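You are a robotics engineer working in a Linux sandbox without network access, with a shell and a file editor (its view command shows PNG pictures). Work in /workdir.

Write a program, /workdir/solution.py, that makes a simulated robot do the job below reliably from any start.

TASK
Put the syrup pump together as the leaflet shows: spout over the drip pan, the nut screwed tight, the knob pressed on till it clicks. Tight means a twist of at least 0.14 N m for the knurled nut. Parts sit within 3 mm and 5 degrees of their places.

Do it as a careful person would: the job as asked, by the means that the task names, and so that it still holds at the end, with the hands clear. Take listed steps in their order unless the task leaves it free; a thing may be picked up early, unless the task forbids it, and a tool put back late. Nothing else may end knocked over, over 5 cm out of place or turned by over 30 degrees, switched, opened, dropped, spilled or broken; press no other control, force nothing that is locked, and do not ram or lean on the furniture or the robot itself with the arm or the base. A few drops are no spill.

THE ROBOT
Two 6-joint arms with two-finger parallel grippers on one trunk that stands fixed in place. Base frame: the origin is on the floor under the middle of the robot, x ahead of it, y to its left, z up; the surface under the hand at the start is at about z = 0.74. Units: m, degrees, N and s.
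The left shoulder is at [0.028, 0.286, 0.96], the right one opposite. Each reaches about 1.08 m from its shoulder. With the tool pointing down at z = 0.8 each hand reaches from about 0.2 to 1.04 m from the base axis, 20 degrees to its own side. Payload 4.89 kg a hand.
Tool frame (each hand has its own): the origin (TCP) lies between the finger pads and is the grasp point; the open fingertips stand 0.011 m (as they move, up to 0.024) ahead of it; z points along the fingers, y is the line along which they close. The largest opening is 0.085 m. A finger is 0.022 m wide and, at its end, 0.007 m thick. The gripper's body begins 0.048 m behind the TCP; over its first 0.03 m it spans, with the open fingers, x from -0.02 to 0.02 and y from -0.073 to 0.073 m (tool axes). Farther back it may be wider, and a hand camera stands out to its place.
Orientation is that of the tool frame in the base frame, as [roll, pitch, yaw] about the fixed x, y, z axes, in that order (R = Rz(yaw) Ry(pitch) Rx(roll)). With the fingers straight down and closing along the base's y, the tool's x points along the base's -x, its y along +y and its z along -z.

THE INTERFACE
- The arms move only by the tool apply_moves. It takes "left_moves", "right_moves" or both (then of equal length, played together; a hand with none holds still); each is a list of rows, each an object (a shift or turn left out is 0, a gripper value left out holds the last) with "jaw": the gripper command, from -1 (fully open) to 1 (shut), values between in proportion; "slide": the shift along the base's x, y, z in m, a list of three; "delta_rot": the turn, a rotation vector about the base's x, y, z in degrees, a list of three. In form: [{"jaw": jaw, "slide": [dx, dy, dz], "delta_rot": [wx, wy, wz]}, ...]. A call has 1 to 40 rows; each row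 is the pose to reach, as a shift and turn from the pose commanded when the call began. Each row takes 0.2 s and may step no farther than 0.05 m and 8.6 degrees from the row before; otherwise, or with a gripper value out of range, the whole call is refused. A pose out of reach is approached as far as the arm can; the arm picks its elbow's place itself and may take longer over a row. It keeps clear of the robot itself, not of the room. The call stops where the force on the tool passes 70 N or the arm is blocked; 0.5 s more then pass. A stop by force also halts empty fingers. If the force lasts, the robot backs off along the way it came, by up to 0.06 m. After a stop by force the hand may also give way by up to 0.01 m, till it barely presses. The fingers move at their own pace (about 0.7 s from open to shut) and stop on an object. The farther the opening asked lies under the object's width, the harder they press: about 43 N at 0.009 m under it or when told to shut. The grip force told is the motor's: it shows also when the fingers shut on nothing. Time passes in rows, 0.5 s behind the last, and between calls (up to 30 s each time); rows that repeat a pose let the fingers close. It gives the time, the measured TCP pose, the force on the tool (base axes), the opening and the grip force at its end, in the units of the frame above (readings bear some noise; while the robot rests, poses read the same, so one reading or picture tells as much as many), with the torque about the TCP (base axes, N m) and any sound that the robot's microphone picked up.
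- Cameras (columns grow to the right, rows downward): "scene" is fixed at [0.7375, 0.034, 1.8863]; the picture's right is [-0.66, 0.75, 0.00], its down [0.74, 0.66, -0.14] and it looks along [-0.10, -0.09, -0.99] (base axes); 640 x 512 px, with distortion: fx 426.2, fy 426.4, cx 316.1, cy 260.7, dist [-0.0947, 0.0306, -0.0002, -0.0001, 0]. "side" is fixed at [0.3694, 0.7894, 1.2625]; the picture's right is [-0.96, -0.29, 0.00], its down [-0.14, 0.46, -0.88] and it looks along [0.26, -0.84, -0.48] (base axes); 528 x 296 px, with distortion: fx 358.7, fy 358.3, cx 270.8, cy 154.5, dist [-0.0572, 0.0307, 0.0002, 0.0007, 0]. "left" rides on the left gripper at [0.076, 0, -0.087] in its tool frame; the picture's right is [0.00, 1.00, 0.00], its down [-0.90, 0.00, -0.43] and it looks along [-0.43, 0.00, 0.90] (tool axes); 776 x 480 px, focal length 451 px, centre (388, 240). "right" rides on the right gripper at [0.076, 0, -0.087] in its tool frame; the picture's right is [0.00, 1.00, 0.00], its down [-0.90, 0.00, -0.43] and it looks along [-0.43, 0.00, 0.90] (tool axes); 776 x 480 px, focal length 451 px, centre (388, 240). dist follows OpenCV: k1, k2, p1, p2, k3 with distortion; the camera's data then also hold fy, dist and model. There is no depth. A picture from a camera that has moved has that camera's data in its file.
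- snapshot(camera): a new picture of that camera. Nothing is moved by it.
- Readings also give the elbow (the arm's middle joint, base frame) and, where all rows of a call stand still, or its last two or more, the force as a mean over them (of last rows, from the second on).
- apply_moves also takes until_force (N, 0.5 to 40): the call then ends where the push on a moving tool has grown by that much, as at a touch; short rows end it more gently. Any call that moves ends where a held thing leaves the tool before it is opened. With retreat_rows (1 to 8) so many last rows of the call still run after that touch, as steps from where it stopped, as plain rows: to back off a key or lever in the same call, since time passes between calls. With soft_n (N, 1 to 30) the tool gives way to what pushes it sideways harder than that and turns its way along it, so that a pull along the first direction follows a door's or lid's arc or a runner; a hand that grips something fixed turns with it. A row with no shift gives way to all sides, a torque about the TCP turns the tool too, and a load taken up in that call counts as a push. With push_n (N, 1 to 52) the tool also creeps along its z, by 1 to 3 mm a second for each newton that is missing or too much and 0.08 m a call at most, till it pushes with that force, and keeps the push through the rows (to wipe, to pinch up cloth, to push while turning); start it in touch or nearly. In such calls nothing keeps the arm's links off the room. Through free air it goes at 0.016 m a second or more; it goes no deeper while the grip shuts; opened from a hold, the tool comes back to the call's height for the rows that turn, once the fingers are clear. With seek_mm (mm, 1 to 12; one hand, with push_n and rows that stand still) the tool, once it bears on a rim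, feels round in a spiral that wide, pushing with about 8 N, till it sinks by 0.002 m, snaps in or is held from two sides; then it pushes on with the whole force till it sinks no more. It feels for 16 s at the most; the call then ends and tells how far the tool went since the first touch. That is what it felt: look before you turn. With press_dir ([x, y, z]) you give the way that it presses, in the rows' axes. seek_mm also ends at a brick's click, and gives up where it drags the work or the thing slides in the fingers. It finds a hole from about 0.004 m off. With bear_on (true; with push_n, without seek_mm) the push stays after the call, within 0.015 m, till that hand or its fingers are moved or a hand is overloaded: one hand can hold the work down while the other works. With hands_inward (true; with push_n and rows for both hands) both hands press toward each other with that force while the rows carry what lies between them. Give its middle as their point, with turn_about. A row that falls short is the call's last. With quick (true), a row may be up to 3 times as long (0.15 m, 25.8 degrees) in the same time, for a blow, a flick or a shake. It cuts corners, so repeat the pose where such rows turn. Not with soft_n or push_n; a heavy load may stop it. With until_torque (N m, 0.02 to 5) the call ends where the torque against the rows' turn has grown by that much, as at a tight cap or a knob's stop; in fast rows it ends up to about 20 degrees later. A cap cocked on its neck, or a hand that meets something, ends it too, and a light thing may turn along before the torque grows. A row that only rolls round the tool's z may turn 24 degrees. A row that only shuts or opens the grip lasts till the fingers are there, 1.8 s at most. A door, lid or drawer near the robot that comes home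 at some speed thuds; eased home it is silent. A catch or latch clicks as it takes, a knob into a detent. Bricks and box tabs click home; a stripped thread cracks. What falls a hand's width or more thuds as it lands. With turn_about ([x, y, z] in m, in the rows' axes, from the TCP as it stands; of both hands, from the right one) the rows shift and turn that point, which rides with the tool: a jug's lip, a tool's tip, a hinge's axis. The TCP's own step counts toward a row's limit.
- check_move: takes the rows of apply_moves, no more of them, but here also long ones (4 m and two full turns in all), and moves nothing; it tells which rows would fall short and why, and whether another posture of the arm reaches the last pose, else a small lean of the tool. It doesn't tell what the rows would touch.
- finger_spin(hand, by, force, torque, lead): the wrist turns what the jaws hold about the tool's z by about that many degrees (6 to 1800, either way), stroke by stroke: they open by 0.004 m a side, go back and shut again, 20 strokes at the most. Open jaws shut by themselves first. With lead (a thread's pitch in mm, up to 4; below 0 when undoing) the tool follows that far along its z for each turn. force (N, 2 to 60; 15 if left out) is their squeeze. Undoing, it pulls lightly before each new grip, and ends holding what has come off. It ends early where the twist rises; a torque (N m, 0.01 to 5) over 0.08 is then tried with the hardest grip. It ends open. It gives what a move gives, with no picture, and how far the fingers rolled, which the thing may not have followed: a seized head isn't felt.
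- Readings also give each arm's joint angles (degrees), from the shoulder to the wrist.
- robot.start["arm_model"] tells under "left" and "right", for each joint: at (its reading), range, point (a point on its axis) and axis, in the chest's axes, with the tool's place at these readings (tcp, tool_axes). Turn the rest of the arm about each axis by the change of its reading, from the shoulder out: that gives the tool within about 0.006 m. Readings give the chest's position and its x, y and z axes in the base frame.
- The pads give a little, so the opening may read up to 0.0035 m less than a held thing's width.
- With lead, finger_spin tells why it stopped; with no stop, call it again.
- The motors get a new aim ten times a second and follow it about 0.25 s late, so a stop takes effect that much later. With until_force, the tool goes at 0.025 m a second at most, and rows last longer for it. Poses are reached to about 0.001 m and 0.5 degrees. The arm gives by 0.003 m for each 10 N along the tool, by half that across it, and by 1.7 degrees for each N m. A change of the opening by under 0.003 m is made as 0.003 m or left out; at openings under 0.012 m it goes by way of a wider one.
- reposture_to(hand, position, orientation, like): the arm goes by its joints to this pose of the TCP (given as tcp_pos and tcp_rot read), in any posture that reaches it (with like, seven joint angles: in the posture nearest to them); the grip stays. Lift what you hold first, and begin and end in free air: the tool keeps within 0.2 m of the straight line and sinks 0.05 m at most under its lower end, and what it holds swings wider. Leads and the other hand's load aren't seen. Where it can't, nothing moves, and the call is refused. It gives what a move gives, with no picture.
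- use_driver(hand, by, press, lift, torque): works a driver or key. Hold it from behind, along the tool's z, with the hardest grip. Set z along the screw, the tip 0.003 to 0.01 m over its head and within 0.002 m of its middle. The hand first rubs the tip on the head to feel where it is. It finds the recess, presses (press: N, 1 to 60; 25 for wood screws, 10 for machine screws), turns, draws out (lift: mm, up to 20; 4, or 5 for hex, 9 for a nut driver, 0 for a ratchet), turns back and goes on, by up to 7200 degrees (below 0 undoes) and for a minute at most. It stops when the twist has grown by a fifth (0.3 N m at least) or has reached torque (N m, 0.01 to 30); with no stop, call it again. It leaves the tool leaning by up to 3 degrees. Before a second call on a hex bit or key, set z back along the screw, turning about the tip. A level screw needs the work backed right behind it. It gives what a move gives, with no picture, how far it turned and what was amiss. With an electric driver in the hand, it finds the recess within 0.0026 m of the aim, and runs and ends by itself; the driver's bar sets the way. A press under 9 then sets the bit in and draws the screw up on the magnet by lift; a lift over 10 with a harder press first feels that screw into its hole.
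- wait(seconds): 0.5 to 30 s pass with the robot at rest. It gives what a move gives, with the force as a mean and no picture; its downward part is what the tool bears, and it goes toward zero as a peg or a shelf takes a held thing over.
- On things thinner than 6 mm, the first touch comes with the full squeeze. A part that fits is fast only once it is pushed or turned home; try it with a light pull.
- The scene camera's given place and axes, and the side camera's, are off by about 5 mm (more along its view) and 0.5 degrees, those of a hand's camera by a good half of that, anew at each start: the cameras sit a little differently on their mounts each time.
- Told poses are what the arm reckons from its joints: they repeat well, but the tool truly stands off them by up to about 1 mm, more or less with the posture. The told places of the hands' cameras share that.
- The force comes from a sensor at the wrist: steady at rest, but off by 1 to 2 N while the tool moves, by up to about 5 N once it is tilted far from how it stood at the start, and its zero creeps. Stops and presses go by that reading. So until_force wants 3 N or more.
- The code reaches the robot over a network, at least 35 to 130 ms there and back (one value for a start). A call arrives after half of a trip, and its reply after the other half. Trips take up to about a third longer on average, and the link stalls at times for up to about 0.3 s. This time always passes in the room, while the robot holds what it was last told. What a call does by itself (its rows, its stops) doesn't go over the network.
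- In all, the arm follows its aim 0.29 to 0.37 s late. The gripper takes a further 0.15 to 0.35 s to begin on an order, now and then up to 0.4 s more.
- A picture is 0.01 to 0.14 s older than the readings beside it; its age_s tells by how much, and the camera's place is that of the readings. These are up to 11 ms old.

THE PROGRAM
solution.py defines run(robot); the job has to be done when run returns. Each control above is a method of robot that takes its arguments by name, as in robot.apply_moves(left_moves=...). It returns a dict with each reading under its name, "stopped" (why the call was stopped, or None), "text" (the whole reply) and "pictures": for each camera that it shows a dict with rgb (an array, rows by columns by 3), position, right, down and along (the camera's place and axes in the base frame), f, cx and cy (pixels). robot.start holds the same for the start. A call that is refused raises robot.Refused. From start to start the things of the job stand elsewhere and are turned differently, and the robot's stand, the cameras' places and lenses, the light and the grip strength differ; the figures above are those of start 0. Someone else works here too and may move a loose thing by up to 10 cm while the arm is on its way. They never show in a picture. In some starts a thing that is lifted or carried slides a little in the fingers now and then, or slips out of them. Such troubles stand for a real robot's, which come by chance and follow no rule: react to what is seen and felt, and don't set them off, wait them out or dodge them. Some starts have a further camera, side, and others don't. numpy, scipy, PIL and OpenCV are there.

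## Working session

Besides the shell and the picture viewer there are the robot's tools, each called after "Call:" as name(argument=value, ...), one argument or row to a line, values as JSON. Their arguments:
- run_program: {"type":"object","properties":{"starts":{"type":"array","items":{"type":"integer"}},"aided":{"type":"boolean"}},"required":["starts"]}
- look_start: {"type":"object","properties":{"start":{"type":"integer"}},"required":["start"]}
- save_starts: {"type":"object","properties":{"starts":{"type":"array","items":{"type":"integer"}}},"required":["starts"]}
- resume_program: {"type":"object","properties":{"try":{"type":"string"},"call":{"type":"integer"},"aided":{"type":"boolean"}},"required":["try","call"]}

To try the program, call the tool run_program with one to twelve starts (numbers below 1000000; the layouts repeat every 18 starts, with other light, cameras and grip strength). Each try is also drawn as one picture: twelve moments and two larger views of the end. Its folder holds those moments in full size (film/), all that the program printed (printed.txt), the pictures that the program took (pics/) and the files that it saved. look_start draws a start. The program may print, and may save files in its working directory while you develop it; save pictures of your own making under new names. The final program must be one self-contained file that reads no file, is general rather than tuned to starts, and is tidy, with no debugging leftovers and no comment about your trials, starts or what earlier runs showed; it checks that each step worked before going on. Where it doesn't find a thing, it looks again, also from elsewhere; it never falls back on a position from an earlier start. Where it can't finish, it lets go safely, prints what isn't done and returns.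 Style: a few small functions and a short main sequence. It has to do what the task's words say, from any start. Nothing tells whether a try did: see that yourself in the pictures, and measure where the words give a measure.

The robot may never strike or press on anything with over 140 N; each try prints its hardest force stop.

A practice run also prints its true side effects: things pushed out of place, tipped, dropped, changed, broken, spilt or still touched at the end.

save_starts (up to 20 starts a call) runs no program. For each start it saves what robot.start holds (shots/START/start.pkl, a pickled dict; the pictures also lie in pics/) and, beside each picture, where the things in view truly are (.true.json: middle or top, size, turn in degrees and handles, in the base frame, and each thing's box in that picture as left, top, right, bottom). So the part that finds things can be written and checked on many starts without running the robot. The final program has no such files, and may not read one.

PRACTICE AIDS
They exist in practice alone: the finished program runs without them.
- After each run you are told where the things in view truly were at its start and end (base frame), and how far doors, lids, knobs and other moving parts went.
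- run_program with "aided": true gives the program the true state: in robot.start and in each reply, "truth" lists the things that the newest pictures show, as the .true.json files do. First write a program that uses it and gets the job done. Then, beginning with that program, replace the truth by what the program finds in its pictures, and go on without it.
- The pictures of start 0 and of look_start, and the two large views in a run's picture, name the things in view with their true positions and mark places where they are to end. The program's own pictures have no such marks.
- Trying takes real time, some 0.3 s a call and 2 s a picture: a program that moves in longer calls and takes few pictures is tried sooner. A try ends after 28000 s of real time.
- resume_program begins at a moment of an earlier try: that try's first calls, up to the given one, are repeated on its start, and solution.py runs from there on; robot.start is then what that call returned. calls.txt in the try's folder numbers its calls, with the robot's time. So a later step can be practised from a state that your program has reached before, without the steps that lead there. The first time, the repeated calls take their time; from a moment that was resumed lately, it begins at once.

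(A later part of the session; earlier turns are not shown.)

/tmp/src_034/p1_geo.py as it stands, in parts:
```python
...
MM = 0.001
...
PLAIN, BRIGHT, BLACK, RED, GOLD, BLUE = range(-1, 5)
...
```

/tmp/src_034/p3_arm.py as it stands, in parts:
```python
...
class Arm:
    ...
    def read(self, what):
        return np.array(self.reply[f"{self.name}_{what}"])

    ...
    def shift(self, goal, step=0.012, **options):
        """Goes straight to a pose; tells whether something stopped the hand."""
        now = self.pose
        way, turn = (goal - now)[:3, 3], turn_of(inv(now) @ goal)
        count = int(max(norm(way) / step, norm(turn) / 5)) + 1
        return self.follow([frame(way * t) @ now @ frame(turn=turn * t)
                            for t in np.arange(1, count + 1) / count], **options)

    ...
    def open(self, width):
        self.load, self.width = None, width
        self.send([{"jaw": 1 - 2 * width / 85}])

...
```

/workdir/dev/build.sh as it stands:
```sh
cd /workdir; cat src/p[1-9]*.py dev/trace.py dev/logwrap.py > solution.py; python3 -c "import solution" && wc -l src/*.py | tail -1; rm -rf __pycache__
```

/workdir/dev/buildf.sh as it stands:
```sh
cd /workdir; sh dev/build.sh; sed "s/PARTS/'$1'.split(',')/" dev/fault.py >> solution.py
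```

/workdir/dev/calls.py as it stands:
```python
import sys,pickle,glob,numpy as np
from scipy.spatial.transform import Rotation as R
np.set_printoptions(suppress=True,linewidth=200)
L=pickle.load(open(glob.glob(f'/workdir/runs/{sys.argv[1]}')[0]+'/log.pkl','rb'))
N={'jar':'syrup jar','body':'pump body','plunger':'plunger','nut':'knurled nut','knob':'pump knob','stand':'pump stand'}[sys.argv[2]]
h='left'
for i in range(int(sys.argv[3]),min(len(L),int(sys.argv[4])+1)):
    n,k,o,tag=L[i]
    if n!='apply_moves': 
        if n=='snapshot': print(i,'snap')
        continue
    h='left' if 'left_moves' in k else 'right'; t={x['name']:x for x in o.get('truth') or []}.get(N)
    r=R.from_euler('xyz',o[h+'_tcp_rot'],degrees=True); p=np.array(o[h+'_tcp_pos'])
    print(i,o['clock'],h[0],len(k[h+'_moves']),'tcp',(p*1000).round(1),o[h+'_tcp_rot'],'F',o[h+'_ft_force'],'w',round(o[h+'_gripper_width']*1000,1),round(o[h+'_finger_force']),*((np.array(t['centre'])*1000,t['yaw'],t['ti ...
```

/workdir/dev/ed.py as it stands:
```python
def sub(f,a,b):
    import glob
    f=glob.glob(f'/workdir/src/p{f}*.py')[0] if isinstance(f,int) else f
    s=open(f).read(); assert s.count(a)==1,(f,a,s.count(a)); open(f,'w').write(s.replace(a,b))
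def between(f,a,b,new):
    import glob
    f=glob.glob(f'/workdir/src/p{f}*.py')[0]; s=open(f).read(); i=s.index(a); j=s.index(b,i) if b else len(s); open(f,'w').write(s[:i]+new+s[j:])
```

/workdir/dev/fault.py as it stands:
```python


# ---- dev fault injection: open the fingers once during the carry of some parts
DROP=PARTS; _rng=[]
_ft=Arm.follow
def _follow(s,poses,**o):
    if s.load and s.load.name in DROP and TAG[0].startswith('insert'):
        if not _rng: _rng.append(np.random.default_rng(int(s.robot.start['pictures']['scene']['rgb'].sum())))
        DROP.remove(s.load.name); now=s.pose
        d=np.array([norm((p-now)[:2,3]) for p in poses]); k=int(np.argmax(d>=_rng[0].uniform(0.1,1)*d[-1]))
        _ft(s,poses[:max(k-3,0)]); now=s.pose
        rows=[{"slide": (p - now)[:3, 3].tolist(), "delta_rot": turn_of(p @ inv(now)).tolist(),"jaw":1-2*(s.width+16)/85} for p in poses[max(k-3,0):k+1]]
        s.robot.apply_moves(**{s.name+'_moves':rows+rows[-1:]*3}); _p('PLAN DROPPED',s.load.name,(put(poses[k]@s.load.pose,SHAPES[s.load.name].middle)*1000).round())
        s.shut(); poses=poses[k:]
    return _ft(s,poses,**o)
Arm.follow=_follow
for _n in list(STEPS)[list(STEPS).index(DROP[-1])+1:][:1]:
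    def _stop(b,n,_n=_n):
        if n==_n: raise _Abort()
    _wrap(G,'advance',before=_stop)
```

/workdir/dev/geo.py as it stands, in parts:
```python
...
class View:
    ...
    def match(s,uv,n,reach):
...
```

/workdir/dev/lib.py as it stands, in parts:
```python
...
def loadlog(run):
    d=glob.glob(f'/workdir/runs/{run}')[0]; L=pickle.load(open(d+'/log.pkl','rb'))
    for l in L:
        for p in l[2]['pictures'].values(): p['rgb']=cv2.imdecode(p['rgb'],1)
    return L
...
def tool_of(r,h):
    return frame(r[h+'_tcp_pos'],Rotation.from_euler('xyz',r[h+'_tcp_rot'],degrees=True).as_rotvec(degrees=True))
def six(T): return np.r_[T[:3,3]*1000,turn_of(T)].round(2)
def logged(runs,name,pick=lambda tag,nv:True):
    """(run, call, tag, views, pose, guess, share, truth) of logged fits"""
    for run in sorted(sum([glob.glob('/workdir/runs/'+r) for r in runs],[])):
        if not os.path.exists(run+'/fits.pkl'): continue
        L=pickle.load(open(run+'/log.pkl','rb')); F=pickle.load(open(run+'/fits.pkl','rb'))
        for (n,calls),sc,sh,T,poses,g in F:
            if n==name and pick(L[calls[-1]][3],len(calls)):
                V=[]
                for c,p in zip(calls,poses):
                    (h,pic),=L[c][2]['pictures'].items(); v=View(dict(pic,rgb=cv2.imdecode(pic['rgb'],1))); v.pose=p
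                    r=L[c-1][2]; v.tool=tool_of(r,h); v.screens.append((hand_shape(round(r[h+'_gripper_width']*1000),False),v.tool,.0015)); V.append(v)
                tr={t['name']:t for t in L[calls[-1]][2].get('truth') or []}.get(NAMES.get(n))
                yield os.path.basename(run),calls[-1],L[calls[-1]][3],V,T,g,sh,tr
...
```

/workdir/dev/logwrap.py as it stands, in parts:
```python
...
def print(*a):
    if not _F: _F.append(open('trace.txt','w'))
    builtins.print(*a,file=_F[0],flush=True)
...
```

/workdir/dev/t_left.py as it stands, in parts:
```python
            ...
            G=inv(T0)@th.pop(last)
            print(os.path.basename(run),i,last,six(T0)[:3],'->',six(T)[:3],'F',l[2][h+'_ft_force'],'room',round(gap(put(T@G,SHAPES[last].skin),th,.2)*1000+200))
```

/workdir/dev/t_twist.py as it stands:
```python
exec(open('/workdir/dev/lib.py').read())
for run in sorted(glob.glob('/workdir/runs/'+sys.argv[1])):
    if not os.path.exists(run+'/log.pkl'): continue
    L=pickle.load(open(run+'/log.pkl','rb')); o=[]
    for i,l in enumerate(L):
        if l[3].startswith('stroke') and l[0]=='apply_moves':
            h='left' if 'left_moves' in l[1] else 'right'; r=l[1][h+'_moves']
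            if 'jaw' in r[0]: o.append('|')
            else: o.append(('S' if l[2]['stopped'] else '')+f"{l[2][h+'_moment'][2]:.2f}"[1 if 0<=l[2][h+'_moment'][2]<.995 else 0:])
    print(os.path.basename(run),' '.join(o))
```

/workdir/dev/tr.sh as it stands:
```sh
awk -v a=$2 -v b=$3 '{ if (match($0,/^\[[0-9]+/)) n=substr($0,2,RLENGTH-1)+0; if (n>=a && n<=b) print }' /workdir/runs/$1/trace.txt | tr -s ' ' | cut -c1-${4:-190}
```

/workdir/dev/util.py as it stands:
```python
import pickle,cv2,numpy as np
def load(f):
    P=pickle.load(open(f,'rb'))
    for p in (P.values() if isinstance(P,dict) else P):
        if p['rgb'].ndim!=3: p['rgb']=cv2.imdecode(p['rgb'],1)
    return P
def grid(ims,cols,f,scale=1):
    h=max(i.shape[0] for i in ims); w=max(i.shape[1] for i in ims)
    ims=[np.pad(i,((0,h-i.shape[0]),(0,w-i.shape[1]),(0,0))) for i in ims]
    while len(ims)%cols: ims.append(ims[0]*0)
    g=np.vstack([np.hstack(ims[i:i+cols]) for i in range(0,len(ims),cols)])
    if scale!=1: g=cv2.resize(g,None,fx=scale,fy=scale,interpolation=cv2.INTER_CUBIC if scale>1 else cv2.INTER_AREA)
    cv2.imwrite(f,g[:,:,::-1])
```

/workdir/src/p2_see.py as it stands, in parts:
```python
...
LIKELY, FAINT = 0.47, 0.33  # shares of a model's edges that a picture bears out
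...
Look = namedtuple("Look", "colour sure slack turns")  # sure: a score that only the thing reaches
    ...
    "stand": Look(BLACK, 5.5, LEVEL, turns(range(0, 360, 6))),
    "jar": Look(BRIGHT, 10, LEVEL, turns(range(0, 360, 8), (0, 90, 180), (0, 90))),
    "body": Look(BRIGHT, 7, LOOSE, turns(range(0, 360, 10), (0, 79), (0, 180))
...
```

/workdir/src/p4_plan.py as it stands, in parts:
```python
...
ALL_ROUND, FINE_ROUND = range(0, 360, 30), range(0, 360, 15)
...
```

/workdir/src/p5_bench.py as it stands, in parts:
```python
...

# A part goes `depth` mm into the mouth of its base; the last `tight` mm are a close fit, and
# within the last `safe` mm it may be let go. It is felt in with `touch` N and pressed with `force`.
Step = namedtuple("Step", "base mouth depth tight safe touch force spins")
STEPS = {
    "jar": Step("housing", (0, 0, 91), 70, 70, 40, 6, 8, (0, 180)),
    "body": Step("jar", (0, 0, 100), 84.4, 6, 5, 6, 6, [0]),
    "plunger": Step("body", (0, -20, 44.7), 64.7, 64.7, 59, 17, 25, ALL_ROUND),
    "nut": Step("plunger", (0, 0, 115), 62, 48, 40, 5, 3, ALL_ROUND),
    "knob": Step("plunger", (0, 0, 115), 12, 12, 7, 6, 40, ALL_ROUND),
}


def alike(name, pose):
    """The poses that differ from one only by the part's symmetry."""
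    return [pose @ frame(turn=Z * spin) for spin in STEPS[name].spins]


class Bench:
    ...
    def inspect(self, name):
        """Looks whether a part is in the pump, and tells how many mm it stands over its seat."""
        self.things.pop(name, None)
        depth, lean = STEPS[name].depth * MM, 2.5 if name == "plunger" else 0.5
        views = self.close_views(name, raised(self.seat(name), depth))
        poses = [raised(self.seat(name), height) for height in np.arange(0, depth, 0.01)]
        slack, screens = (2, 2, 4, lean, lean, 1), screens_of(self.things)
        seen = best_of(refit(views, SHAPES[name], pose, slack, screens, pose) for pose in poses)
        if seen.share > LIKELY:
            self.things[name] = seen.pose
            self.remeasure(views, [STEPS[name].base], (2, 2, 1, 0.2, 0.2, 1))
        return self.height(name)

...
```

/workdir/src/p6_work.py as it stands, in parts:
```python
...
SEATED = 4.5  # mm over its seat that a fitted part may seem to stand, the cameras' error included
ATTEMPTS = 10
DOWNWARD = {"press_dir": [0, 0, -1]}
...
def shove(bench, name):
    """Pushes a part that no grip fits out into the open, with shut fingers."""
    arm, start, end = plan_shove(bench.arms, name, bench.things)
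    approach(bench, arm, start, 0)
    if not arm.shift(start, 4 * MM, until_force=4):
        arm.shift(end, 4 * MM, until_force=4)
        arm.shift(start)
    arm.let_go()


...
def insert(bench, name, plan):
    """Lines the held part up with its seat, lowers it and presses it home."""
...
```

```bash
cd /workdir && python3 dev/calls.py 035_start163 body 400 452 | grep -v snap | cut -c1-200
```

```text
401 1475.6 r 20 tcp [ 299.9 -650.2 1122.4] [-179.9, -0.2, 149.8] F [-0.5, -1.6, 1.2] w 38.7 0 [663. -38. 817.] -91.0 78 in [ -7. 712. 304.]  
402 1476.5 l 1 tcp [ 300.5  650.2 1120.2] [-179.7, -0.2, -149.9] F [-0.2, 0.4, -0.5] w 0.0 37 [663. -38. 817.] -91.0 78 in [  30. -776.  307.]  
403 1481.6 l 20 tcp [ 774.6  214.8 1035.2] [179.7, -0.2, 127.7] F [0.5, 1.2, -0.6] w 0.0 37 [663. -38. 817.] -91.0 78 in [-133. -244.  216.]  
404 1484.1 l 9 tcp [753.3 -12.1 942.2] [179.4, -0.4, 108.2] F [-0.1, 0.4, -0.2] w 0.0 37 [663. -38. 817.] -91.0 78 in [  3. -95. 124.]  
405 1488.0 l 16 tcp [754.  -11.9 881.8] [179.8, -0.1, 108.7] F [0.1, 0.3, -0.4] w 0.0 37 [663. -38. 817.] -91.0 78 in [  4. -95.  64.]  
406 1490.5 l 20 tcp [727.  -21.6 883.1] [179.9, -0.1, 108.7] F [-0.2, 0.4, -0.6] w 0.0 37 [657. -39. 817.] -91.0 78 in [  6. -72.  66.] STOP 
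407 1491.9 l 3 tcp [754.5 -11.4 881.6] [179.5, -0.5, 108.7] F [0.0, 0.7, -0.6] w 0.0 36 [657. -39. 817.] -91.0 78 in [   5. -102.   64.]  
408 1492.8 l 1 tcp [754.3 -11.5 881.5] [179.4, -0.5, 108.7] F [0.1, 0.5, -0.6] w 0.0 37 [657. -39. 817.] -91.0 78 in [   5. -102.   63.]  
409 1494.7 l 6 tcp [753.7 -12.2 940.7] [179.4, -0.5, 108.7] F [0.1, 0.6, -1.2] w 0.0 37 [657. -39. 817.] -91.0 78 in [   5. -101.  123.]  
410 1499.6 l 20 tcp [ 532.7  603.6 1138. ] [-179.8, 0.0, 175.3] F [0.5, 0.4, -1.1] w 0.0 37 [657. -39. 817.] -91.0 78 in [-177. -629.  323.]  
411 1502.2 l 9 tcp [ 300.2  649.6 1119.8] [179.4, -0.4, -150.5] F [0.2, 0.2, -0.5] w 0.0 37 [657. -39. 817.] -91.0 78 in [  26. -778.  295.]  
412 1503.3 r 2 tcp [ 299.8 -650.2 1120.5] [-179.9, -0.2, 149.9] F [-0.5, -1.9, 1.3] w 38.7 0 [657. -39. 817.] -91.0 78 in [ -4. 708. 302.]  
414 1505.0 l 2 tcp [ 300.   649.9 1121. ] [-179.7, 0.1, -150.0] F [0.1, 0.2, -0.8] w 0.0 36 [657. -39. 817.] -91.0 78 in [  36. -774.  308.]  
415 1510.0 r 20 tcp [ 743.3 -187.4 1109.8] [179.8, 0.1, -94.8] F [-0.7, -1.9, 1.5] w 38.7 0 [657. -39. 817.] -91.0 78 in [-140.   97.  293.]  
416 1511.6 r 4 tcp [ 743.5 -147.2 1094.5] [-179.7, 0.0, -90.1] F [-0.9, -1.5, 1.3] w 38.7 0 [657. -39. 817.] -91.0 78 in [-108.   88.  277.]  
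419 1514.9 r 7 tcp [ 583.8 -147.6 1094.3] [179.8, 0.3, -89.6] F [-0.5, -1.5, 1.5] w 38.7 0 [657. -39. 817.] -91.0 78 in [-107.  -75.  278.]  
422 1550.7 r 20 tcp [ 299.7 -649.6 1121.7] [-179.9, -0.2, 149.8] F [-0.5, -1.6, 1.1] w 38.7 0 [657. -39. 817.] -91.0 78 in [ -3. 708. 303.]  
423 1551.6 l 1 tcp [ 300.   650.3 1120.3] [-179.7, 0.1, -150.0] F [0.2, 0.5, -0.7] w 0.0 38 [657. -39. 817.] -91.0 78 in [  36. -774.  307.]  
424 1556.7 l 20 tcp [ 769.5  213.2 1036. ] [179.6, -0.4, 127.9] F [0.5, 0.5, -0.6] w 0.0 37 [657. -39. 817.] -91.0 78 in [-131. -245.  216.]  
425 1559.2 l 9 tcp [747.2 -14.3 942.6] [179.5, -0.2, 108.4] F [0.3, 0.7, -0.6] w 0.0 37 [657. -39. 817.] -91.0 78 in [  5. -94. 125.]  
426 1563.0 l 15 tcp [748.6 -13.8 882.9] [179.5, -0.2, 108.4] F [-0.2, 0.1, -0.5] w 0.0 37 [657. -39. 817.] -91.0 78 in [  5. -95.  65.]  
427 1565.5 l 20 tcp [721.1 -22.8 883.6] [179.8, -0.4, 108.8] F [-0.1, 1.1, -0.7] w 0.0 37 [653. -39. 817.] -91.0 78 in [  6. -70.  66.] STOP 
428 1566.8 l 3 tcp [748.4 -13.3 882.8] [179.5, -0.6, 108.4] F [-0.3, 0.6, -1.0] w 0.0 37 [653. -39. 817.] -91.0 78 in [  5. -99.  65.]  
429 1567.7 l 1 tcp [748.1 -13.5 882.8] [179.3, -0.7, 108.3] F [-0.4, 0.4, -1.0] w 0.0 37 [653. -39. 817.] -91.0 78 in [  5. -99.  65.]  
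430 1569.6 l 6 tcp [747.4 -14.1 942.9] [179.3, -0.7, 108.3] F [0.3, 0.8, -1.4] w 0.0 37 [653. -39. 817.] -91.0 78 in [  4. -99. 125.]  
431 1574.5 l 20 tcp [ 531.1  601.  1136.6] [180.0, -0.1, 175.0] F [0.4, 0.8, -0.9] w 0.0 38 [653. -39. 817.] -91.0 78 in [-178. -627.  319.]  
432 1577.1 l 9 tcp [ 300.5  650.2 1120.7] [179.5, 0.1, -149.9] F [0.1, 0.3, -0.7] w 0.0 37 [653. -39. 817.] -91.0 78 in [  41. -776.  297.]  
434 1578.8 l 2 tcp [ 300.5  650.3 1120.7] [-179.8, -0.1, -150.0] F [0.4, 0.4, -1.0] w 0.0 37 [653. -39. 817.] -91.0 78 in [  39. -772.  306.]  
435 1584.6 r 20 tcp [ 737.2 -189.6 1111.4] [-179.8, -0.1, -94.9] F [-0.5, -1.6, 1.6] w 38.7 0 [653. -39. 817.] -91.0 78 in [-143.   98.  294.]  
436 1586.1 r 4 tcp [ 737.7 -149.1 1095.1] [179.8, 0.2, -90.2] F [-0.5, -1.4, 1.9] w 38.7 0 [653. -39. 817.] -91.0 78 in [-109.   84.  279.]  
439 1590.4 r 7 tcp [ 578.1 -147.6 1095.2] [-179.9, -0.1, -89.7] F [-0.3, -1.6, 1.7] w 38.7 0 [653. -39. 817.] -91.0 78 in [-109.  -75.  278.]  
442 1626.2 r 20 tcp [ 299.4 -650.4 1121.7] [179.9, 0.2, 149.9] F [-0.4, -1.2, 1.6] w 38.7 0 [653. -39. 817.] -91.0 78 in [  2. 706. 306.]  
443 1627.2 l 1 tcp [ 300.   649.8 1120.5] [-179.8, -0.1, -150.0] F [0.3, 0.2, -0.6] w 0.0 37 [653. -39. 817.] -91.0 78 in [  38. -772.  306.]  
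444 1632.1 l 20 tcp [ 767.5  181.3 1025. ] [179.4, -0.3, 125.2] F [0.4, 0.6, -1.2] w 0.0 37 [653. -39. 817.] -91.0 78 in [-115. -223.  205.]  
445 1634.4 l 8 tcp [743.6 -13.9 942.8] [179.6, -0.6, 108.5] F [0.2, 0.6, -0.6] w 0.0 37 [653. -39. 817.] -91.0 78 in [  4. -95. 125.]  
446 1638.1 l 15 tcp [744.3 -13.9 883. ] [179.6, -0.6, 108.5] F [0.2, 0.5, -1.1] w 0.0 37 [653. -39. 817.] -91.0 78 in [  4. -95.  65.]  
447 1640.6 l 20 tcp [716.7 -23.  882.9] [179.7, -0.5, 108.6] F [0.0, 0.7, -0.8] w 0.0 37 [647. -40. 817.] -91.0 78 in [  6. -72.  66.] STOP 
448 1641.9 l 3 tcp [744.4 -13.6 883.2] [179.4, -0.2, 108.6] F [-0.2, 0.8, -0.9] w 0.0 37 [647. -40. 817.] -91.0 78 in [   6. -101.   65.]  
449 1642.8 l 1 tcp [744.3 -13.7 883.2] [179.4, -0.2, 108.6] F [-0.2, 0.7, -0.9] w 0.0 37 [647. -40. 817.] -91.0 78 in [   6. -101.   65.]  
450 1644.8 l 6 tcp [744.4 -13.8 943.1] [179.3, -0.1, 108.6] F [-0.1, 0.3, -1.5] w 0.0 37 [647. -40. 817.] -91.0 78 in [   6. -102.  125.]  
451 1649.8 l 20 tcp [ 502.4  615.  1137.6] [179.9, 0.1, 178.9] F [0.4, 0.6, -1.0] w 0.0 37 [647. -40. 817.] -91.0 78 in [-157. -653.  320.]  
452 1652.2 l 8 tcp [ 300.3  649.3 1120.2] [-180.0, -0.2, -150.1] F [0.1, 1.0, -0.7] w 0.0 37 [647. -40. 817.] -91.0 78 in [  42. -770.  303.]  
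```

```bash
cd /workdir && cat > dev/t_stats.py <<'E'
import glob,re,collections,numpy as np
T=collections.defaultdict(list); J=[]
for f in sorted(glob.glob('/workdir/runs/02[3-8]_*/trace.txt')+glob.glob('/workdir/runs/03*/trace.txt')):
    prev=[]
    for l in open(f):
        m=re.match(r'\[(\d+) \d+s\]\s+(inspect|locate) (\S+) sh (\S+) moved \S+ \S+ (\w+) \[.*?\] yaw \S+ tilt (\S+) ERR \[(.*?)\] yaw \S+ tilt (\S+)',l)
        if m:
            e=np.linalg.norm(list(map(float,m[7].split())))
            if m[2]=='inspect': prev.append((m[5],float(m[3]),float(m[4]),e,f.split('/')[-2],m[1]))
            elif m[5]=='jar' and float(m[3])>6.5: J.append((round(e,1),float(m[3]),f.split('/')[-2],m[1]))
        m=re.match(r"\[\d+ \d+s\] inspect \('(\w+)',\) -> (\S+)",l)
        if m:
            if prev and prev[0][0]==m[1]: T[m[1],bool(prev[0][3]>12)].append((prev[0][2],prev[0][1],m[2],prev[0][4][:3]+'_'+prev[0][4][9:]))
            prev=[]
for k in sorted(T):
    v=sorted(T[k],reverse=k[1]); print(k,len(v),'by share',v[:7]); print('     by score',sorted(v,key=lambda r:r[1],reverse=k[1])[:7])
print(len(J),[(float(a),b,c,d) for a,b,c,d in sorted(J,reverse=True)[:25]])
E
python3 dev/t_stats.py
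cat > dev/t_shoves.py <<'E'
exec(open('/workdir/dev/lib.py').read())
for run in sorted(glob.glob('/workdir/runs/'+sys.argv[1])):
    L=pickle.load(open(run+'/log.pkl','rb'))
    for i,l in enumerate(L):
        if l[0]=='apply_moves' and l[1].get('until_force') and l[2]['stopped']:
            h='left' if 'left_moves' in l[1] else 'right'
            if l[2][h+'_gripper_width']<.001: print(os.path.basename(run),i,'went',round(norm(np.subtract(l[2][h+'_tcp_pos'],L[i-1][2][h+'_tcp_pos']))*1000),'dF',np.subtract(l[2][h+'_ft_force'],L[i-1][2][h+'_ft_force']).round(1),l[2]['stopped'][:110])
E
python3 dev/t_shoves.py '03[45]*'
```

```text
('body', False) 102 by share [(0.58, 6.7, '-1.8', '028_80'), (0.61, 7.7, '0.5', '032_136'), (0.61, 8.1, '0.2', '034_153'), (0.62, 8.5, '-0.1', '032_135'), (0.63, 6.9, '0.4', '035_170'), (0.63, 8.1, '0.7', '032_127'), (0.63, 8.3, '-0.8', '035_169')]
     by score [(0.58, 6.7, '-1.8', '028_80'), (0.63, 6.9, '0.4', '035_170'), (0.64, 7.3, '0.4', '032_137'), (0.68, 7.3, '2.5', '031_122'), (0.64, 7.4, '2.1', '030_105'), (0.66, 7.4, '3.8', '035_162'), (0.68, 7.6, '2.8', '030_108')]
('body', True) 48 by share [(0.52, 4.3, '6.7', '028_89'), (0.51, 3.8, '7.8', '035_173'), (0.49, 3.6, '7.4', '030_106'), (0.49, 3.5, '8.4', '035_170'), (0.49, 3.5, '8.4', '028_82'), (0.49, 3.4, '3.7', '028_85'), (0.48, 3.9, '8.1', '035_163')]
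     by score [(0.52, 4.3, '6.7', '028_89'), (0.47, 4.3, 'inf', '035_168'), (0.47, 4.0, '8.0', '035_167'), (0.48, 3.9, '8.1', '035_163'), (0.47, 3.9, 'inf', '028_81'), (0.46, 3.9, 'inf', '033_148'), (0.46, 3.9, 'inf', '030_105')]
('jar', False) 115 by share [(0.48, 4.9, '0.3', '027_72'), (0.58, 7.8, '0.2', '028_78'), (0.58, 7.8, '0.3', '035_168'), (0.59, 8.2, '0.8', '032_128'), (0.59, 8.3, '1.6', '032_136'), (0.59, 8.3, '2.3', '025_60'), (0.6, 8.1, '0.9', '031_121')]
     by score [(0.48, 4.9, '0.3', '027_72'), (0.58, 7.8, '0.2', '028_78'), (0.58, 7.8, '0.3', '035_168'), (0.6, 8.1, '0.9', '031_121'), (0.59, 8.2, '0.8', '032_128'), (0.6, 8.2, '1.1', '031_118'), (0.67, 8.2, '-0.6', '035_167')]
('jar', True) 55 by share [(0.4, 0.8, 'inf', '027_83'), (0.38, 0.7, 'inf', '035_163'), (0.36, 1.1, 'inf', '026_84'), (0.34, 1.9, 'inf', '026_83'), (0.33, 0.6, 'inf', '028_80'), (0.33, -0.0, 'inf', '033_145'), (0.33, -0.3, 'inf', '034_160')]
     by score [(0.34, 1.9, 'inf', '026_83'), (0.28, 1.6, 'inf', '033_146'), (0.31, 1.4, 'inf', '027_78'), (0.36, 1.1, 'inf', '026_84'), (0.4, 0.8, 'inf', '027_83'), (0.38, 0.7, 'inf', '035_163'), (0.33, 0.6, 'inf', '028_80')]
('knob', False) 84 by share [(0.58, 6.4, '-0.5', '025_68'), (0.61, 6.8, '0.2', '032_129'), (0.62, 6.1, '0.4', '026_73'), (0.64, 7.4, '0.5', '030_104'), (0.65, 6.4, '0.9', '032_136'), (0.65, 6.7, '-0.2', '034_151'), (0.65, 7.1, '-0.2', '032_132')]
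     by score [(0.62, 6.1, '0.4', '026_73'), (0.58, 6.4, '-0.5', '025_68'), (0.65, 6.4, '0.9', '032_136'), (0.66, 6.5, '-0.8', '033_142'), (0.68, 6.5, '-0.2', '025_64'), (0.66, 6.6, '-1.0', '031_118'), (0.65, 6.7, '-0.2', '034_151')]
('knob', True) 34 by share [(0.38, 1.0, 'inf', '033_148'), (0.34, 0.3, 'inf', '033_138'), (0.29, -0.2, 'inf', '033_145'), (0.28, -0.2, 'inf', '028_76'), (0.27, -0.4, 'inf', '033_147'), (0.25, -0.7, 'inf', '033_145'), (0.24, -0.9, 'inf', '024_51')]
     by score [(0.38, 1.0, 'inf', '033_148'), (0.34, 0.3, 'inf', '033_138'), (0.29, -0.2, 'inf', '033_145'), (0.28, -0.2, 'inf', '028_76'), (0.27, -0.4, 'inf', '033_147'), (0.25, -0.7, 'inf', '033_145'), (0.24, -0.9, 'inf', '024_51')]
('nut', False) 184 by share [(0.66, 6.4, '9.8', '032_137'), (0.66, 6.8, '0.5', '032_133'), (0.66, 7.0, '9.4', '032_133'), (0.67, 6.5, '9.3', '034_154'), (0.67, 7.0, '9.8', '028_80'), (0.68, 6.8, '10.1', '032_128'), (0.68, 6.9, '1.2', '028_80')]
     by score [(0.66, 6.4, '9.8', '032_137'), (0.67, 6.5, '9.3', '034_154'), (0.69, 6.5, '1.6', '034_154'), (0.69, 6.5, '9.9', '026_73'), (0.7, 6.5, '1.0', '031_118'), (0.7, 6.6, '1.9', '032_132'), (0.71, 6.7, '0.8', '031_121')]
('nut', True) 49 by share [(0.41, 1.5, 'inf', '028_78'), (0.4, 1.3, 'inf', '033_139'), (0.37, 0.9, 'inf', '026_84'), (0.37, 0.8, 'inf', '033_145'), (0.37, 0.8, 'inf', '031_123'), (0.37, 0.8, 'inf', '028_85'), (0.37, 0.7, 'inf', '032_133')]
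     by score [(0.41, 1.5, 'inf', '028_78'), (0.4, 1.3, 'inf', '033_139'), (0.37, 0.9, 'inf', '026_84'), (0.36, 0.9, 'inf', '033_148'), (0.37, 0.8, 'inf', '033_145'), (0.37, 0.8, 'inf', '031_123'), (0.37, 0.8, 'inf', '028_85')]
('plunger', False) 104 by share [(0.47, 4.3, 'inf', '024_41'), (0.51, 3.1, '-1.3', '026_84'), (0.55, 3.4, '-0.7', '034_161'), (0.55, 3.7, '-0.7', '030_104'), (0.57, 3.9, '0.9', '025_68'), (0.57, 4.4, '0.2', '028_80'), (0.58, 4.1, '-0.2', '031_120')]
     by score [(0.51, 3.1, '-1.3', '026_84'), (0.55, 3.4, '-0.7', '034_161'), (0.55, 3.7, '-0.7', '030_104'), (0.57, 3.9, '0.9', '025_68'), (0.58, 4.1, '-0.2', '031_120'), (0.59, 4.2, '-1.8', '025_59'), (0.47, 4.3, 'inf', '024_41')]
('plunger', True) 47 by share [(0.48, 5.4, '9.6', '028_76'), (0.48, 2.7, '46.2', '033_148'), (0.44, 2.2, 'inf', '035_168'), (0.43, 2.3, 'inf', '033_147'), (0.42, 2.1, 'inf', '028_75'), (0.42, 1.6, 'inf', '028_76'), (0.41, 1.6, 'inf', '028_88')]
     by score [(0.48, 5.4, '9.6', '028_76'), (0.48, 2.7, '46.2', '033_148'), (0.43, 2.3, 'inf', '033_147'), (0.44, 2.2, 'inf', '035_168'), (0.42, 2.1, 'inf', '028_75'), (0.42, 1.6, 'inf', '028_76'), (0.41, 1.6, 'inf', '028_88')]
403 [(92.3, 9.9, '030_start105', '84'), (31.8, 7.7, '032_start128', '52'), (26.9, 10.3, '028_start89', '42'), (16.2, 7.4, '035_start163', '158'), (11.9, 8.1, '035_start168', '86'), (9.9, 9.8, '028_start85', '42'), (6.2, 7.0, '033_start145', '82'), (4.5, 12.8, '035_start169', '11'), (4.1, 9.5, '027_start72', '10'), (4.0, 9.7, '028_start72', '10'), (3.3, 12.8, '030_start112', '45'), (3.2, 12.9, '030_start112', '26'), (3.2, 9.7, '035_start165', '54'), (3.1, 12.6, '034_start151', '10'), (3.1, 11.7, '035_start162', '10'), (3.1, 10.6, '033_start149', '25'), (3.0, 18.0, '027_start76', '82'), (3.0, 15.9, '027_start76',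 '82'), (3.0, 14.5, '027_start76', '82'), (3.0, 12.1, '030_start110', '25'), (3.0, 11.6, '028_start78', '236'), (3.0, 11.5, '035_start171', '92'), (2.9, 14.1, '034_start153', '27'), (2.9, 14.1, '025_start64', '28'), (2.9, 12.3, '028_start78', '279')]
034_start153 403 went 55 dF [ 0.6  0.4 -0.4] stopped in row 16 (left hand): the force on the tool changed by as much as was asked; the commanded pose now l
035_start163 362 went 31 dF [-0.1 -0.2 -0.2] stopped in row 10 (left hand): the force on the tool changed by as much as was asked; the commanded pose now l
035_start163 406 went 29 dF [-0.3  0.1 -0.2] stopped in row 10 (left hand): the force on the tool changed by as much as was asked; the commanded pose now l
035_start163 427 went 29 dF [ 0.1  1.  -0.2] stopped in row 10 (left hand): the force on the tool changed by as much as was asked; the commanded pose now l
035_start163 447 went 29 dF [-0.2  0.2  0.3] stopped in row 10 (left hand): the force on the tool changed by as much as was asked; the commanded pose now l
035_start163 466 went 28 dF [ 0.  -0.2  0.2] stopped in row 10 (left hand): the force on the tool changed by as much as was asked; the commanded pose now l
035_start163 486 went 31 dF [-0.4 -0.8  1.8] stopped in row 10 (left hand): the force on the tool changed by as much as was asked; the commanded pose now l
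035_start163 505 went 33 dF [-0.2  0.1 -0.4] stopped in row 11 (left hand): the force on the tool changed by as much as was asked; the commanded pose now l
035_start166 273 went 38 dF [-0.3  0.4  0.7] stopped in row 12 (left hand): the force on the tool changed by as much as was asked; the commanded pose now l
035_start166 421 went 34 dF [-0.3  0.1  0.5] stopped in row 11 (left hand): the force on the tool changed by as much as was asked; the commanded pose now l
035_start166 507 went 29 dF [-0.5 -1.2 -0.8] stopped in row 10 (left hand): the force on the tool changed by as much as was asked; the commanded pose now l
035_start166 551 went 1 dF [-0.1  0.7 -1.3] stopped in row 2 (left hand): the force on the tool changed by as much as was asked; the commanded pose now li
035_start168 368 went 30 dF [ 2.  -0.9 -0.6] stopped in row 10 (right hand): the force on the tool changed by as much as was asked; the commanded pose now 
035_start168 385 went 24 dF [ 2.2 -0.9 -0.4] stopped in row 9 (right hand): the force on the tool changed by as much as was asked; the commanded pose now l
035_start170 316 went 18 dF [-0.4 -0.8 -0.4] stopped in row 7 (right hand): the force on the tool changed by as much as was asked; the commanded pose now l
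035_start170 332 went 34 dF [0.1 0.  0.4] stopped in row 11 (right hand): the force on the tool changed by as much as was asked; the commanded pose now 
035_start171 99 went 57 dF [-0.6  0.6 -0.3] stopped in row 16 (right hand): the force on the tool changed by as much as was asked; the commanded pose now 
035_start171 291 went 41 dF [-0.2 -0.1 -0.2] stopped in row 12 (left hand): the force on the tool changed by as much as was asked; the commanded pose now l
035_start171 336 went 74 dF [-0.6 -1.  -0.2] stopped in row 20 (left hand): the force on the tool changed by as much as was asked; the commanded pose now l
035_start171 547 went 26 dF [2.9 0.1 0. ] stopped in row 9 (right hand): the force on the tool changed by as much as was asked; the commanded pose now l
035_start172 551 went 80 dF [ 0.8 -0.3  2.5] stopped in row 20 (right hand): the force on the tool changed by as much as was asked; the commanded pose now 
```

```bash
cd /workdir && python3 - <<'E'
import sys; sys.path.insert(0,'dev')
from ed import *
sub(2,'"jar": Look(BRIGHT, 10,','"jar": Look(BRIGHT, 9,')
between(5,'# A part goes','def alike','''# A part goes `depth` mm into the mouth of its base; the last `tight` mm are a close fit, and
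# within the last `safe` mm it may be let go. It is felt in with `touch` N and pressed with `force`.
# In its seat it scores at least `seen`.
Step = namedtuple("Step", "base mouth depth tight safe touch force seen spins")
STEPS = {
    "jar": Step("housing", (0, 0, 91), 70, 70, 40, 6, 8, 3.5, (0, 180)),
    "body": Step("jar", (0, 0, 100), 84.4, 6, 5, 6, 6, 5.4, [0]),
    "plunger": Step("body", (0, -20, 44.7), 64.7, 64.7, 59, 17, 25, 2.5, ALL_ROUND),
    "nut": Step("plunger", (0, 0, 115), 62, 48, 40, 5, 3, 3.5, ALL_ROUND),
    "knob": Step("plunger", (0, 0, 115), 12, 12, 7, 6, 40, 3.5, ALL_ROUND),
}


''')
sub(5,'''        if seen.share > LIKELY:
            self.things[name] = seen.pose
            self.remeasure''','''        if seen.share > LIKELY and seen.score > STEPS[name].seen:
            self.things[name] = seen.pose
            self.remeasure''')
sub(6,'''        arm.shift(end, 4 * MM, until_force=4)
        arm.shift(start)
''','''        idle = arm.wrench
        for _ in range(6):  # a passing jolt stops the hand too; only a lasting force ends the push
            if not arm.shift(end, 4 * MM, until_force=6) or norm(arm.wrench - idle) > 3:
                break
        arm.shift(start)
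''')
sub(6,'ATTEMPTS = 10','ATTEMPTS = 15')
E
sh dev/tr.sh 035_start165 250 530 | cut -c1-170 | grep -v "housing\|leaflet\| stand " | head -20;  sh dev/tr.sh 034_start161 175 215 | cut -c1-170 ; python3 dev/t_twist.py '035*'
```

```text
[252 582s] locate 7.7 sh 0.70 moved 0.5mm 0.3d plunger [ 760.1 -277.1 806.5] yaw 130.0 tilt 0.2 ERR [-0.9 -0.1 1.5] yaw -71.0 tilt 0
[252 582s] PLAN plunger seat 0.5 right 12 [ 0. 0. 97.] lean 8 8
[258 608s] sight 7.3 sh 0.65 moved 0.9mm 0.0d body [789.4 -69.6 842.7] yaw 90.0 tilt 0.2 ERR [1.4 0.4 1.7] yaw -90.0 tilt 0
[267 627s] pre 5.2 sh 0.64 moved 0.5mm 0.1d plunger [ 760.4 -276.6 806.5] yaw 130.0 tilt 0.1 ERR [ -0.6 -0.6 -50.5] yaw -70.0 tilt 0
[269 628s] load 7.0 sh 0.76 moved 0.5mm 0.2d plunger [ 760.6 -276.1 857.4] yaw 130.3 tilt 0.1 ERR [-0.4 -0.1 0.4] yaw -70.0 tilt 0
[270 632s] PLAN DROPPED plunger [ 780. -249. 938.]
[272 insert plunger] HEARD: thud, thud
Looking whether it fell into its seat: the plunger left the fingers
[278 641s] inspect 1.2 sh 0.37 moved 0.8mm 2.1d plunger [840.9 -70.9 960. ] yaw 89.8 tilt 2.1 ERR [-296.1 553.1 950. ] yaw 112.0 tilt 90
[278 641s] inspect ('plunger',) -> inf
Trying again: the plunger is nowhere to be seen
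Trying again: the plunger is nowhere to be seen
Trying again: the plunger is nowhere to be seen
ABORT
calls 523 pictures 138 clock 1597.1 cpu 1801
[180 418s] load 6.9 sh 0.77 moved 0.3mm 0.1d plunger [737.7 -69.3 967. ] yaw 90.5 tilt 0.1 ERR [-0.3 0.7 -1. ] yaw -110.0 tilt 0
[192 431s] press 17N steps 12 over floor 11.2 -> 5.5 side [-0.3 -0.9] peak [-0.7, 0.4, 17.9] end [ 0.3 0.5 2.9 0.04 -0.02 0. ]
[193 lower ] STOPPED: stopped in row 2 (right hand): it sank and bears again, or is held from two sides; the commanded pose is now t
[193 lower ] SEEK ['the right tool went since the first touch: [0.0027, 0.0015, -0.0651]']
[195 445s] lower True [-0.2 0.4 -1.8]
[205 454s] press 25N steps 10 over floor 1.2 -> 0.9 side [ 0.4 -0.6] peak [-0.8, -0.2, 24.9] end [ 2.2 0.9 5.7 0.28 0.2 -0.04]
[213 468s] inspect 3.4 sh 0.55 moved 1.3mm 0.6d plunger [737.5 -71.2 897.4] yaw 90.3 tilt 0.6 ERR [-1.5 -0.2 -0.6] yaw -113.0 tilt 1
[213 468s] inspect 8.4 sh 0.68 moved 3.2mm 0.5d body [689.5 -72.5 841.5] yaw 89.4 tilt 0.1 ERR [ 0.5 -2.5 0.5] yaw -90.0 tilt 0
[213 468s] inspect ('plunger',) -> -0.7
035_start162 | .02 | .04 | .03 | S-0.19 .06 .14 .22 .20 .25 .26 .24 .26 .21 .09 .21 .48
035_start163 
035_start164 
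035_start165 
035_start166 
035_start167 | .03 | .05 | .05 | S-0.18 .05 .24 .26 .27 .29 .27 .34
035_start168 
035_start169 | .04 | .03 | .04 | S-0.15 .08 .16 .19 .21 .21 .23 .25 .25 .27 .39
035_start170 | .05 | .05 | .04 | S-0.15 .17 .18 .19 .22 .23 .26 .27 .26 .26 .57
035_start171 
035_start172 | .03 | .04 | .02 | S-0.22 .06 .20 .22 .22 .24 .24 .25 .48
035_start173 | .06 | .06 | .06 | S-0.17 .11 .23 .24 .26 .27 .27 .27 .51
```

```bash
cd /workdir && for r in runs/02[0-9]_* runs/03[0-5]_*; do if ! grep -q "fault injection" $r/solution.py; then echo "$r $(cat $r/printed.txt | grep -o -E '(jar|body|plunger|nut|knob) left the fingers' | awk '{print $1}' | tr '\n' ' ') $( [ -f $r/trace.txt ] && grep -E 'left the tool' $r/trace.txt | sed 's/\].*//' | tr '\n' ' ')"; fi; done | awk 'NF>1' | cut -c1-200; ls runs | wc -l
```

```text
runs/024_start37  [163 sight  
runs/024_start43  [432 sight  
runs/024_start51  [543 sight  
runs/025_start57  [95  [242  
runs/025_start60  [95  [114  [200 sight  
runs/025_start62  [302 sight  
runs/029_start100 nut knob  
runs/029_start101 knob  
runs/029_start96 plunger plunger  
runs/029_start97 body  
runs/030_start105  [163 insert body [197 insert body [355 insert nut 
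runs/030_start106  [122 insert body 
runs/030_start109  [163 insert body [259 insert plunger 
runs/030_start110  [110 insert body [139  [300 insert nut [338 insert nut 
runs/030_start113  [40  [265 insert nut [291  [318 insert nut 
runs/031_start115  [108 insert body [269 insert nut 
runs/031_start117  [239 insert nut [296 insert nut 
runs/031_start123  [275 insert nut [332 insert nut 
runs/032_start130  [234 insert nut [261  
runs/032_start132  [168 insert plunger [269 insert nut 
runs/032_start133  [225  [251 insert nut 
runs/032_start136  [106 insert body [136  
runs/034_start153  [328 insert knob 
runs/034_start155  [44 insert jar [306 insert nut [334  
runs/034_start159  [268  
runs/034_start160  [47 insert jar 
166
```

```bash
cd /workdir && sh dev/buildf.sh jar,body; cat dev/logwrap.py | head -50
```

```text
 1356 total


import pickle, time, traceback, builtins
TAG=['']; LOG=[]; _run=run; _F=[]; HOOK=[]
def print(*a):
    if not _F: _F.append(open('trace.txt','w'))
    builtins.print(*a,file=_F[0],flush=True)
def _pack(o):
    c=dict(o); c['pictures']={n:dict(p,rgb=cv2.imencode('.jpg',p['rgb'],[1,97,cv2.IMWRITE_JPEG_SAMPLING_FACTOR,0x111111])[1]) for n,p in (o.get('pictures') or {}).items()}
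    globals().get('TR',{}).update({t['name']:t for t in o.get('truth') or []})
    return c
class _Abort(Exception): pass
class _Robot:
    def __init__(s,r): s.r=r; s.start=r.start; s.Refused=r.Refused; s.last=r.start
    def __getattr__(s,name):
        def f(**k):
            if time.process_time()>1800 or s.last['clock']>3600: raise _Abort()
            for h in HOOK: h(name,k)
            try: o=getattr(s.r,name)(**k)
            except s.Refused as e:
                print('REFUSED',name,e); raise
            if 'left_tcp_pos' in o: s.last=o
            LOG.append((name,k,_pack(o),TAG[0])); n=f'[{len(LOG)-1} {TAG[0]}]'
            if o.get('stopped') and ' asked' not in o['stopped']: print(n,'STOPPED:',o['stopped'][:110])
            if 'seek_mm' in k: print(n,'SEEK',[l for l in o['text'].split('\n') if 'first touch' in l])
            if o.get('heard'): print(n,'HEARD:',o['heard'])
            for l in o.get('text','').split('\n'):
                if 'out of reach' in l: print(n,'SHORT',l[:200])
            return o
        return f
def run(robot):
    global BOT
    BOT=_Robot(robot); LOG.append(('start',{},_pack(robot.start),''))
    try: _run(BOT)
    except _Abort: print('ABORT')
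    finally:
        pickle.dump(LOG,open('log.pkl','wb')); pickle.dump(globals().get('FITS'),open('fits.pkl','wb')); print('calls',len(LOG),'pictures',sum(l[0]=='snapshot' for l in LOG),'clock',BOT.last['clock'],'cpu',round(time.process_time()))
        builtins.print(open('trace.txt').read().split('\n')[-3][:100])
```

Call:
run_program(
  starts=[163,166,171,174,175,176,177,178,179,143],
  aided=true,
)

```text
start 163: the program ran to its end; ended at 470 s after 217 calls; force stops 0; side effects: none; picture: runs/036_start163/film.png
truly, at the start (base frame, m): syrup jar middle [0.837, 0.078, 0.79], turned 20.0 degrees; pump body middle [0.703, -0.175, 0.772], turned 167.0 degrees; plunger middle [0.79, -0.173, 0.806], turned -103.0 degrees; knurled nut middle [0.805, 0.188, 0.749], turned -164.0 degrees; pump knob middle [0.801, -0.308, 0.754], turned 17.0 degrees
truly, at the end (base frame, m): syrup jar middle [0.72, 0.08, 0.81], turned -90.0 degrees; pump body middle [0.689, 0.08, 0.841], turned -90.0 degrees; plunger middle [0.786, -0.18, 0.805], turned -99.0 degrees; knurled nut middle [0.805, 0.188, 0.749], turned -164.0 degrees; pump knob middle [0.801, -0.308, 0.754], turned 17.0 degrees
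ABORT

start 166: the program ran to its end; ended at 614 s after 274 calls; force stops 0; side effects: none; picture: runs/036_start166/film.png
truly, at the start (base frame, m): syrup jar middle [0.743, 0.335, 0.79], turned 133.0 degrees; pump body middle [0.816, 0.225, 0.766], turned 142.0 degrees; plunger middle [0.806, -0.199, 0.805], turned -105.0 degrees; knurled nut middle [0.928, 0.489, 0.749], turned 55.0 degrees; pump knob middle [0.811, -0.318, 0.754], turned -4.0 degrees; pump stand middle [0.818, -0.153, 0.79], turned -105.0 degrees
truly, at the end (base frame, m): syrup jar middle [0.82, 0.03, 0.81], turned 90.0 degrees; pump body middle [0.789, 0.031, 0.841], turned -91.0 degrees; plunger middle [0.806, -0.199, 0.805], turned -105.0 degrees; knurled nut middle [0.928, 0.489, 0.749], turned 55.0 degrees; pump knob middle [0.811, -0.318, 0.754], turned -4.0 degrees
ABORT

start 171: the program ran to its end; ended at 876 s after 322 calls; force stops 0; side effects: none; picture: runs/036_start171/film.png
truly, at the start (base frame, m): syrup jar middle [0.714, 0.235, 0.79], turned -136.0 degrees; pump body middle [0.89, -0.05, 0.766], turned 142.0 degrees; plunger middle [0.755, -0.188, 0.805], turned -90.0 degrees; knurled nut middle [0.622, 0.14, 0.749], turned 88.0 degrees; pump knob middle [0.675, -0.261, 0.754], turned -166.0 degrees; pump stand middle [0.755, -0.14, 0.79], turned -90.0 degrees
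truly, at the end (base frame, m): syrup jar middle [0.721, 0.029, 0.81], turned -90.0 degrees; pump body middle [0.69, 0.029, 0.841], turned -90.0 degrees; plunger middle [0.752, -0.193, 0.805], turned -91.0 degrees; knurled nut middle [0.622, 0.14, 0.749], turned 88.0 degrees; pump knob middle [0.675, -0.261, 0.754], turned -166.0 degrees
ABORT

start 174: the program ran to its end; ended at 511 s after 240 calls; force stops 0; side effects: none; picture: runs/036_start174/film.png
truly, at the start (base frame, m): syrup jar middle [0.738, 0.258, 0.79], turned 55.0 degrees; pump body middle [0.998, 0.052, 0.766], turned 3.0 degrees; plunger middle [0.905, -0.271, 0.805], turned -70.0 degrees; knurled nut middle [0.851, 0.243, 0.749], turned -27.0 degrees; pump knob middle [0.75, -0.316, 0.754], turned 147.0 degrees
truly, at the end (base frame, m): syrup jar middle [0.82, -0.02, 0.81], turned 90.0 degrees; pump body middle [0.789, -0.02, 0.841], turned -90.0 degrees; plunger middle [0.905, -0.271, 0.805], turned -70.0 degrees; knurled nut middle [0.851, 0.243, 0.749], turned -27.0 degrees; pump knob middle [0.75, -0.316, 0.754], turned 147.0 degrees
ABORT

start 175: the program ran to its end; ended at 737 s after 286 calls; force stops 0; side effects: none; picture: runs/036_start175/film.png
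truly, at the start (base frame, m): syrup jar middle [0.479, 0.334, 0.79], turned 127.0 degrees; pump body middle [0.597, -0.146, 0.766], turned -156.0 degrees; plunger middle [0.773, -0.167, 0.805], turned -89.0 degrees; knurled nut middle [0.76, 0.326, 0.749], turned 168.0 degrees; pump knob middle [0.47, -0.256, 0.754], turned 128.0 degrees; pump stand middle [0.772, -0.119, 0.79], turned -89.0 degrees
truly, at the end (base frame, m): syrup jar middle [0.67, 0.029, 0.81], turned -90.0 degrees; pump body middle [0.639, 0.029, 0.841], turned -90.0 degrees; plunger middle [0.779, -0.167, 0.805], turned -86.0 degrees; knurled nut middle [0.76, 0.326, 0.749], turned 168.0 degrees; pump knob middle [0.47, -0.256, 0.754], turned 128.0 degrees
ABORT

start 176: the program ran to its end; ended at 784 s after 377 calls; force stops 0; side effects: none; picture: runs/036_start176/film.png
truly, at the start (base frame, m): syrup jar middle [0.803, 0.537, 0.79], turned 53.0 degrees; pump body middle [0.642, 0.119, 0.765], turned -76.0 degrees; plunger middle [0.946, -0.059, 0.805], turned -121.0 degrees; knurled nut middle [0.761, 0.37, 0.749], turned -165.0 degrees; pump knob middle [0.868, -0.245, 0.754], turned -161.0 degrees
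truly, at the end (base frame, m): syrup jar middle [0.82, 0.08, 0.81], turned -89.0 degrees; pump body middle [0.788, 0.079, 0.841], turned -88.0 degrees; plunger middle [0.946, -0.059, 0.805], turned -121.0 degrees; knurled nut middle [0.761, 0.37, 0.749], turned -165.0 degrees; pump knob middle [0.868, -0.245, 0.754], turned -161.0 degrees
ABORT

start 177: the program ran to its end; ended at 535 s after 249 calls; force stops 0; side effects: none; picture: runs/036_start177/film.png
truly, at the start (base frame, m): syrup jar middle [0.761, 0.296, 0.79], turned -73.0 degrees; pump body middle [0.737, -0.129, 0.821], turned 165.0 degrees; plunger middle [0.805, -0.288, 0.805], turned -90.0 degrees; knurled nut middle [0.557, 0.204, 0.749], turned 64.0 degrees; pump knob middle [0.838, -0.434, 0.754], turned 113.0 degrees; pump stand middle [0.805, -0.24, 0.79], turned -90.0 degrees
truly, at the end (base frame, m): syrup jar middle [0.769, -0.071, 0.81], turned -90.0 degrees; pump body middle [0.738, -0.071, 0.841], turned -90.0 degrees; plunger middle [0.805, -0.288, 0.805], turned -90.0 degrees; knurled nut middle [0.557, 0.204, 0.749], turned 64.0 degrees; pump knob middle [0.838, -0.434, 0.754], turned 113.0 degrees
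ABORT

start 178: the program ran to its end; ended at 529 s after 253 calls; force stops 0; side effects: none; picture: runs/036_start178/film.png
truly, at the start (base frame, m): syrup jar middle [0.748, 0.195, 0.79], turned 84.0 degrees; pump body middle [0.751, -0.307, 0.766], turned -112.0 degrees; plunger middle [0.884, -0.167, 0.805], turned -64.0 degrees; knurled nut middle [0.714, 0.352, 0.749], turned -52.0 degrees; pump knob middle [0.555, -0.112, 0.754], turned -177.0 degrees; pump stand middle [0.863, -0.124, 0.79], turned -64.0 degrees
truly, at the end (base frame, m): syrup jar middle [0.72, -0.02, 0.81], turned -89.0 degrees; pump body middle [0.689, -0.021, 0.841], turned -89.0 degrees; plunger middle [0.884, -0.167, 0.805], turned -64.0 degrees; knurled nut middle [0.714, 0.352, 0.749], turned -52.0 degrees; pump knob middle [0.555, -0.112, 0.754], turned -177.0 degrees
ABORT

start 179: the program ran to its end; ended at 929 s after 436 calls; force stops 0; side effects: none; picture: runs/036_start179/film.png
truly, at the start (base frame, m): syrup jar middle [0.683, 0.315, 0.79], turned 89.0 degrees; pump body middle [0.834, -0.136, 0.807], turned -163.0 degrees; plunger middle [0.755, -0.288, 0.805], turned -90.0 degrees; knurled nut middle [0.71, 0.133, 0.749], turned 30.0 degrees; pump knob middle [0.65, -0.383, 0.754], turned -106.0 degrees; pump stand middle [0.755, -0.24, 0.79], turned -90.0 degrees
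truly, at the end (base frame, m): syrup jar middle [0.719, -0.071, 0.81], turned 90.0 degrees; pump body middle [0.688, -0.071, 0.841], turned -90.0 degrees; plunger middle [0.754, -0.289, 0.805], turned -90.0 degrees; knurled nut middle [0.698, 0.144, 0.749], turned 44.0 degrees; pump knob middle [0.65, -0.383, 0.754], turned -106.0 degrees
ABORT

start 143: the program ran to its end; ended at 1215 s after 526 calls; force stops 0; side effects: none; picture: runs/036_start143/film.png
truly, at the start (base frame, m): syrup jar middle [0.684, 0.315, 0.79], turned 89.0 degrees; pump body middle [0.834, -0.136, 0.807], turned -163.0 degrees; plunger middle [0.755, -0.288, 0.805], turned -90.0 degrees; knurled nut middle [0.71, 0.133, 0.749], turned 30.0 degrees; pump knob middle [0.65, -0.384, 0.754], turned -106.0 degrees; pump stand middle [0.755, -0.24, 0.79], turned -90.0 degrees
truly, at the end (base frame, m): syrup jar middle [0.72, -0.07, 0.81], turned -90.0 degrees; pump body middle [0.688, -0.07, 0.841], turned -91.0 degrees; plunger middle [0.755, -0.288, 0.805], turned -90.0 degrees; knurled nut middle [0.549, 0.17, 0.749], turned 31.0 degrees; pump knob middle [0.65, -0.384, 0.754], turned -106.0 degrees
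ABORT
```

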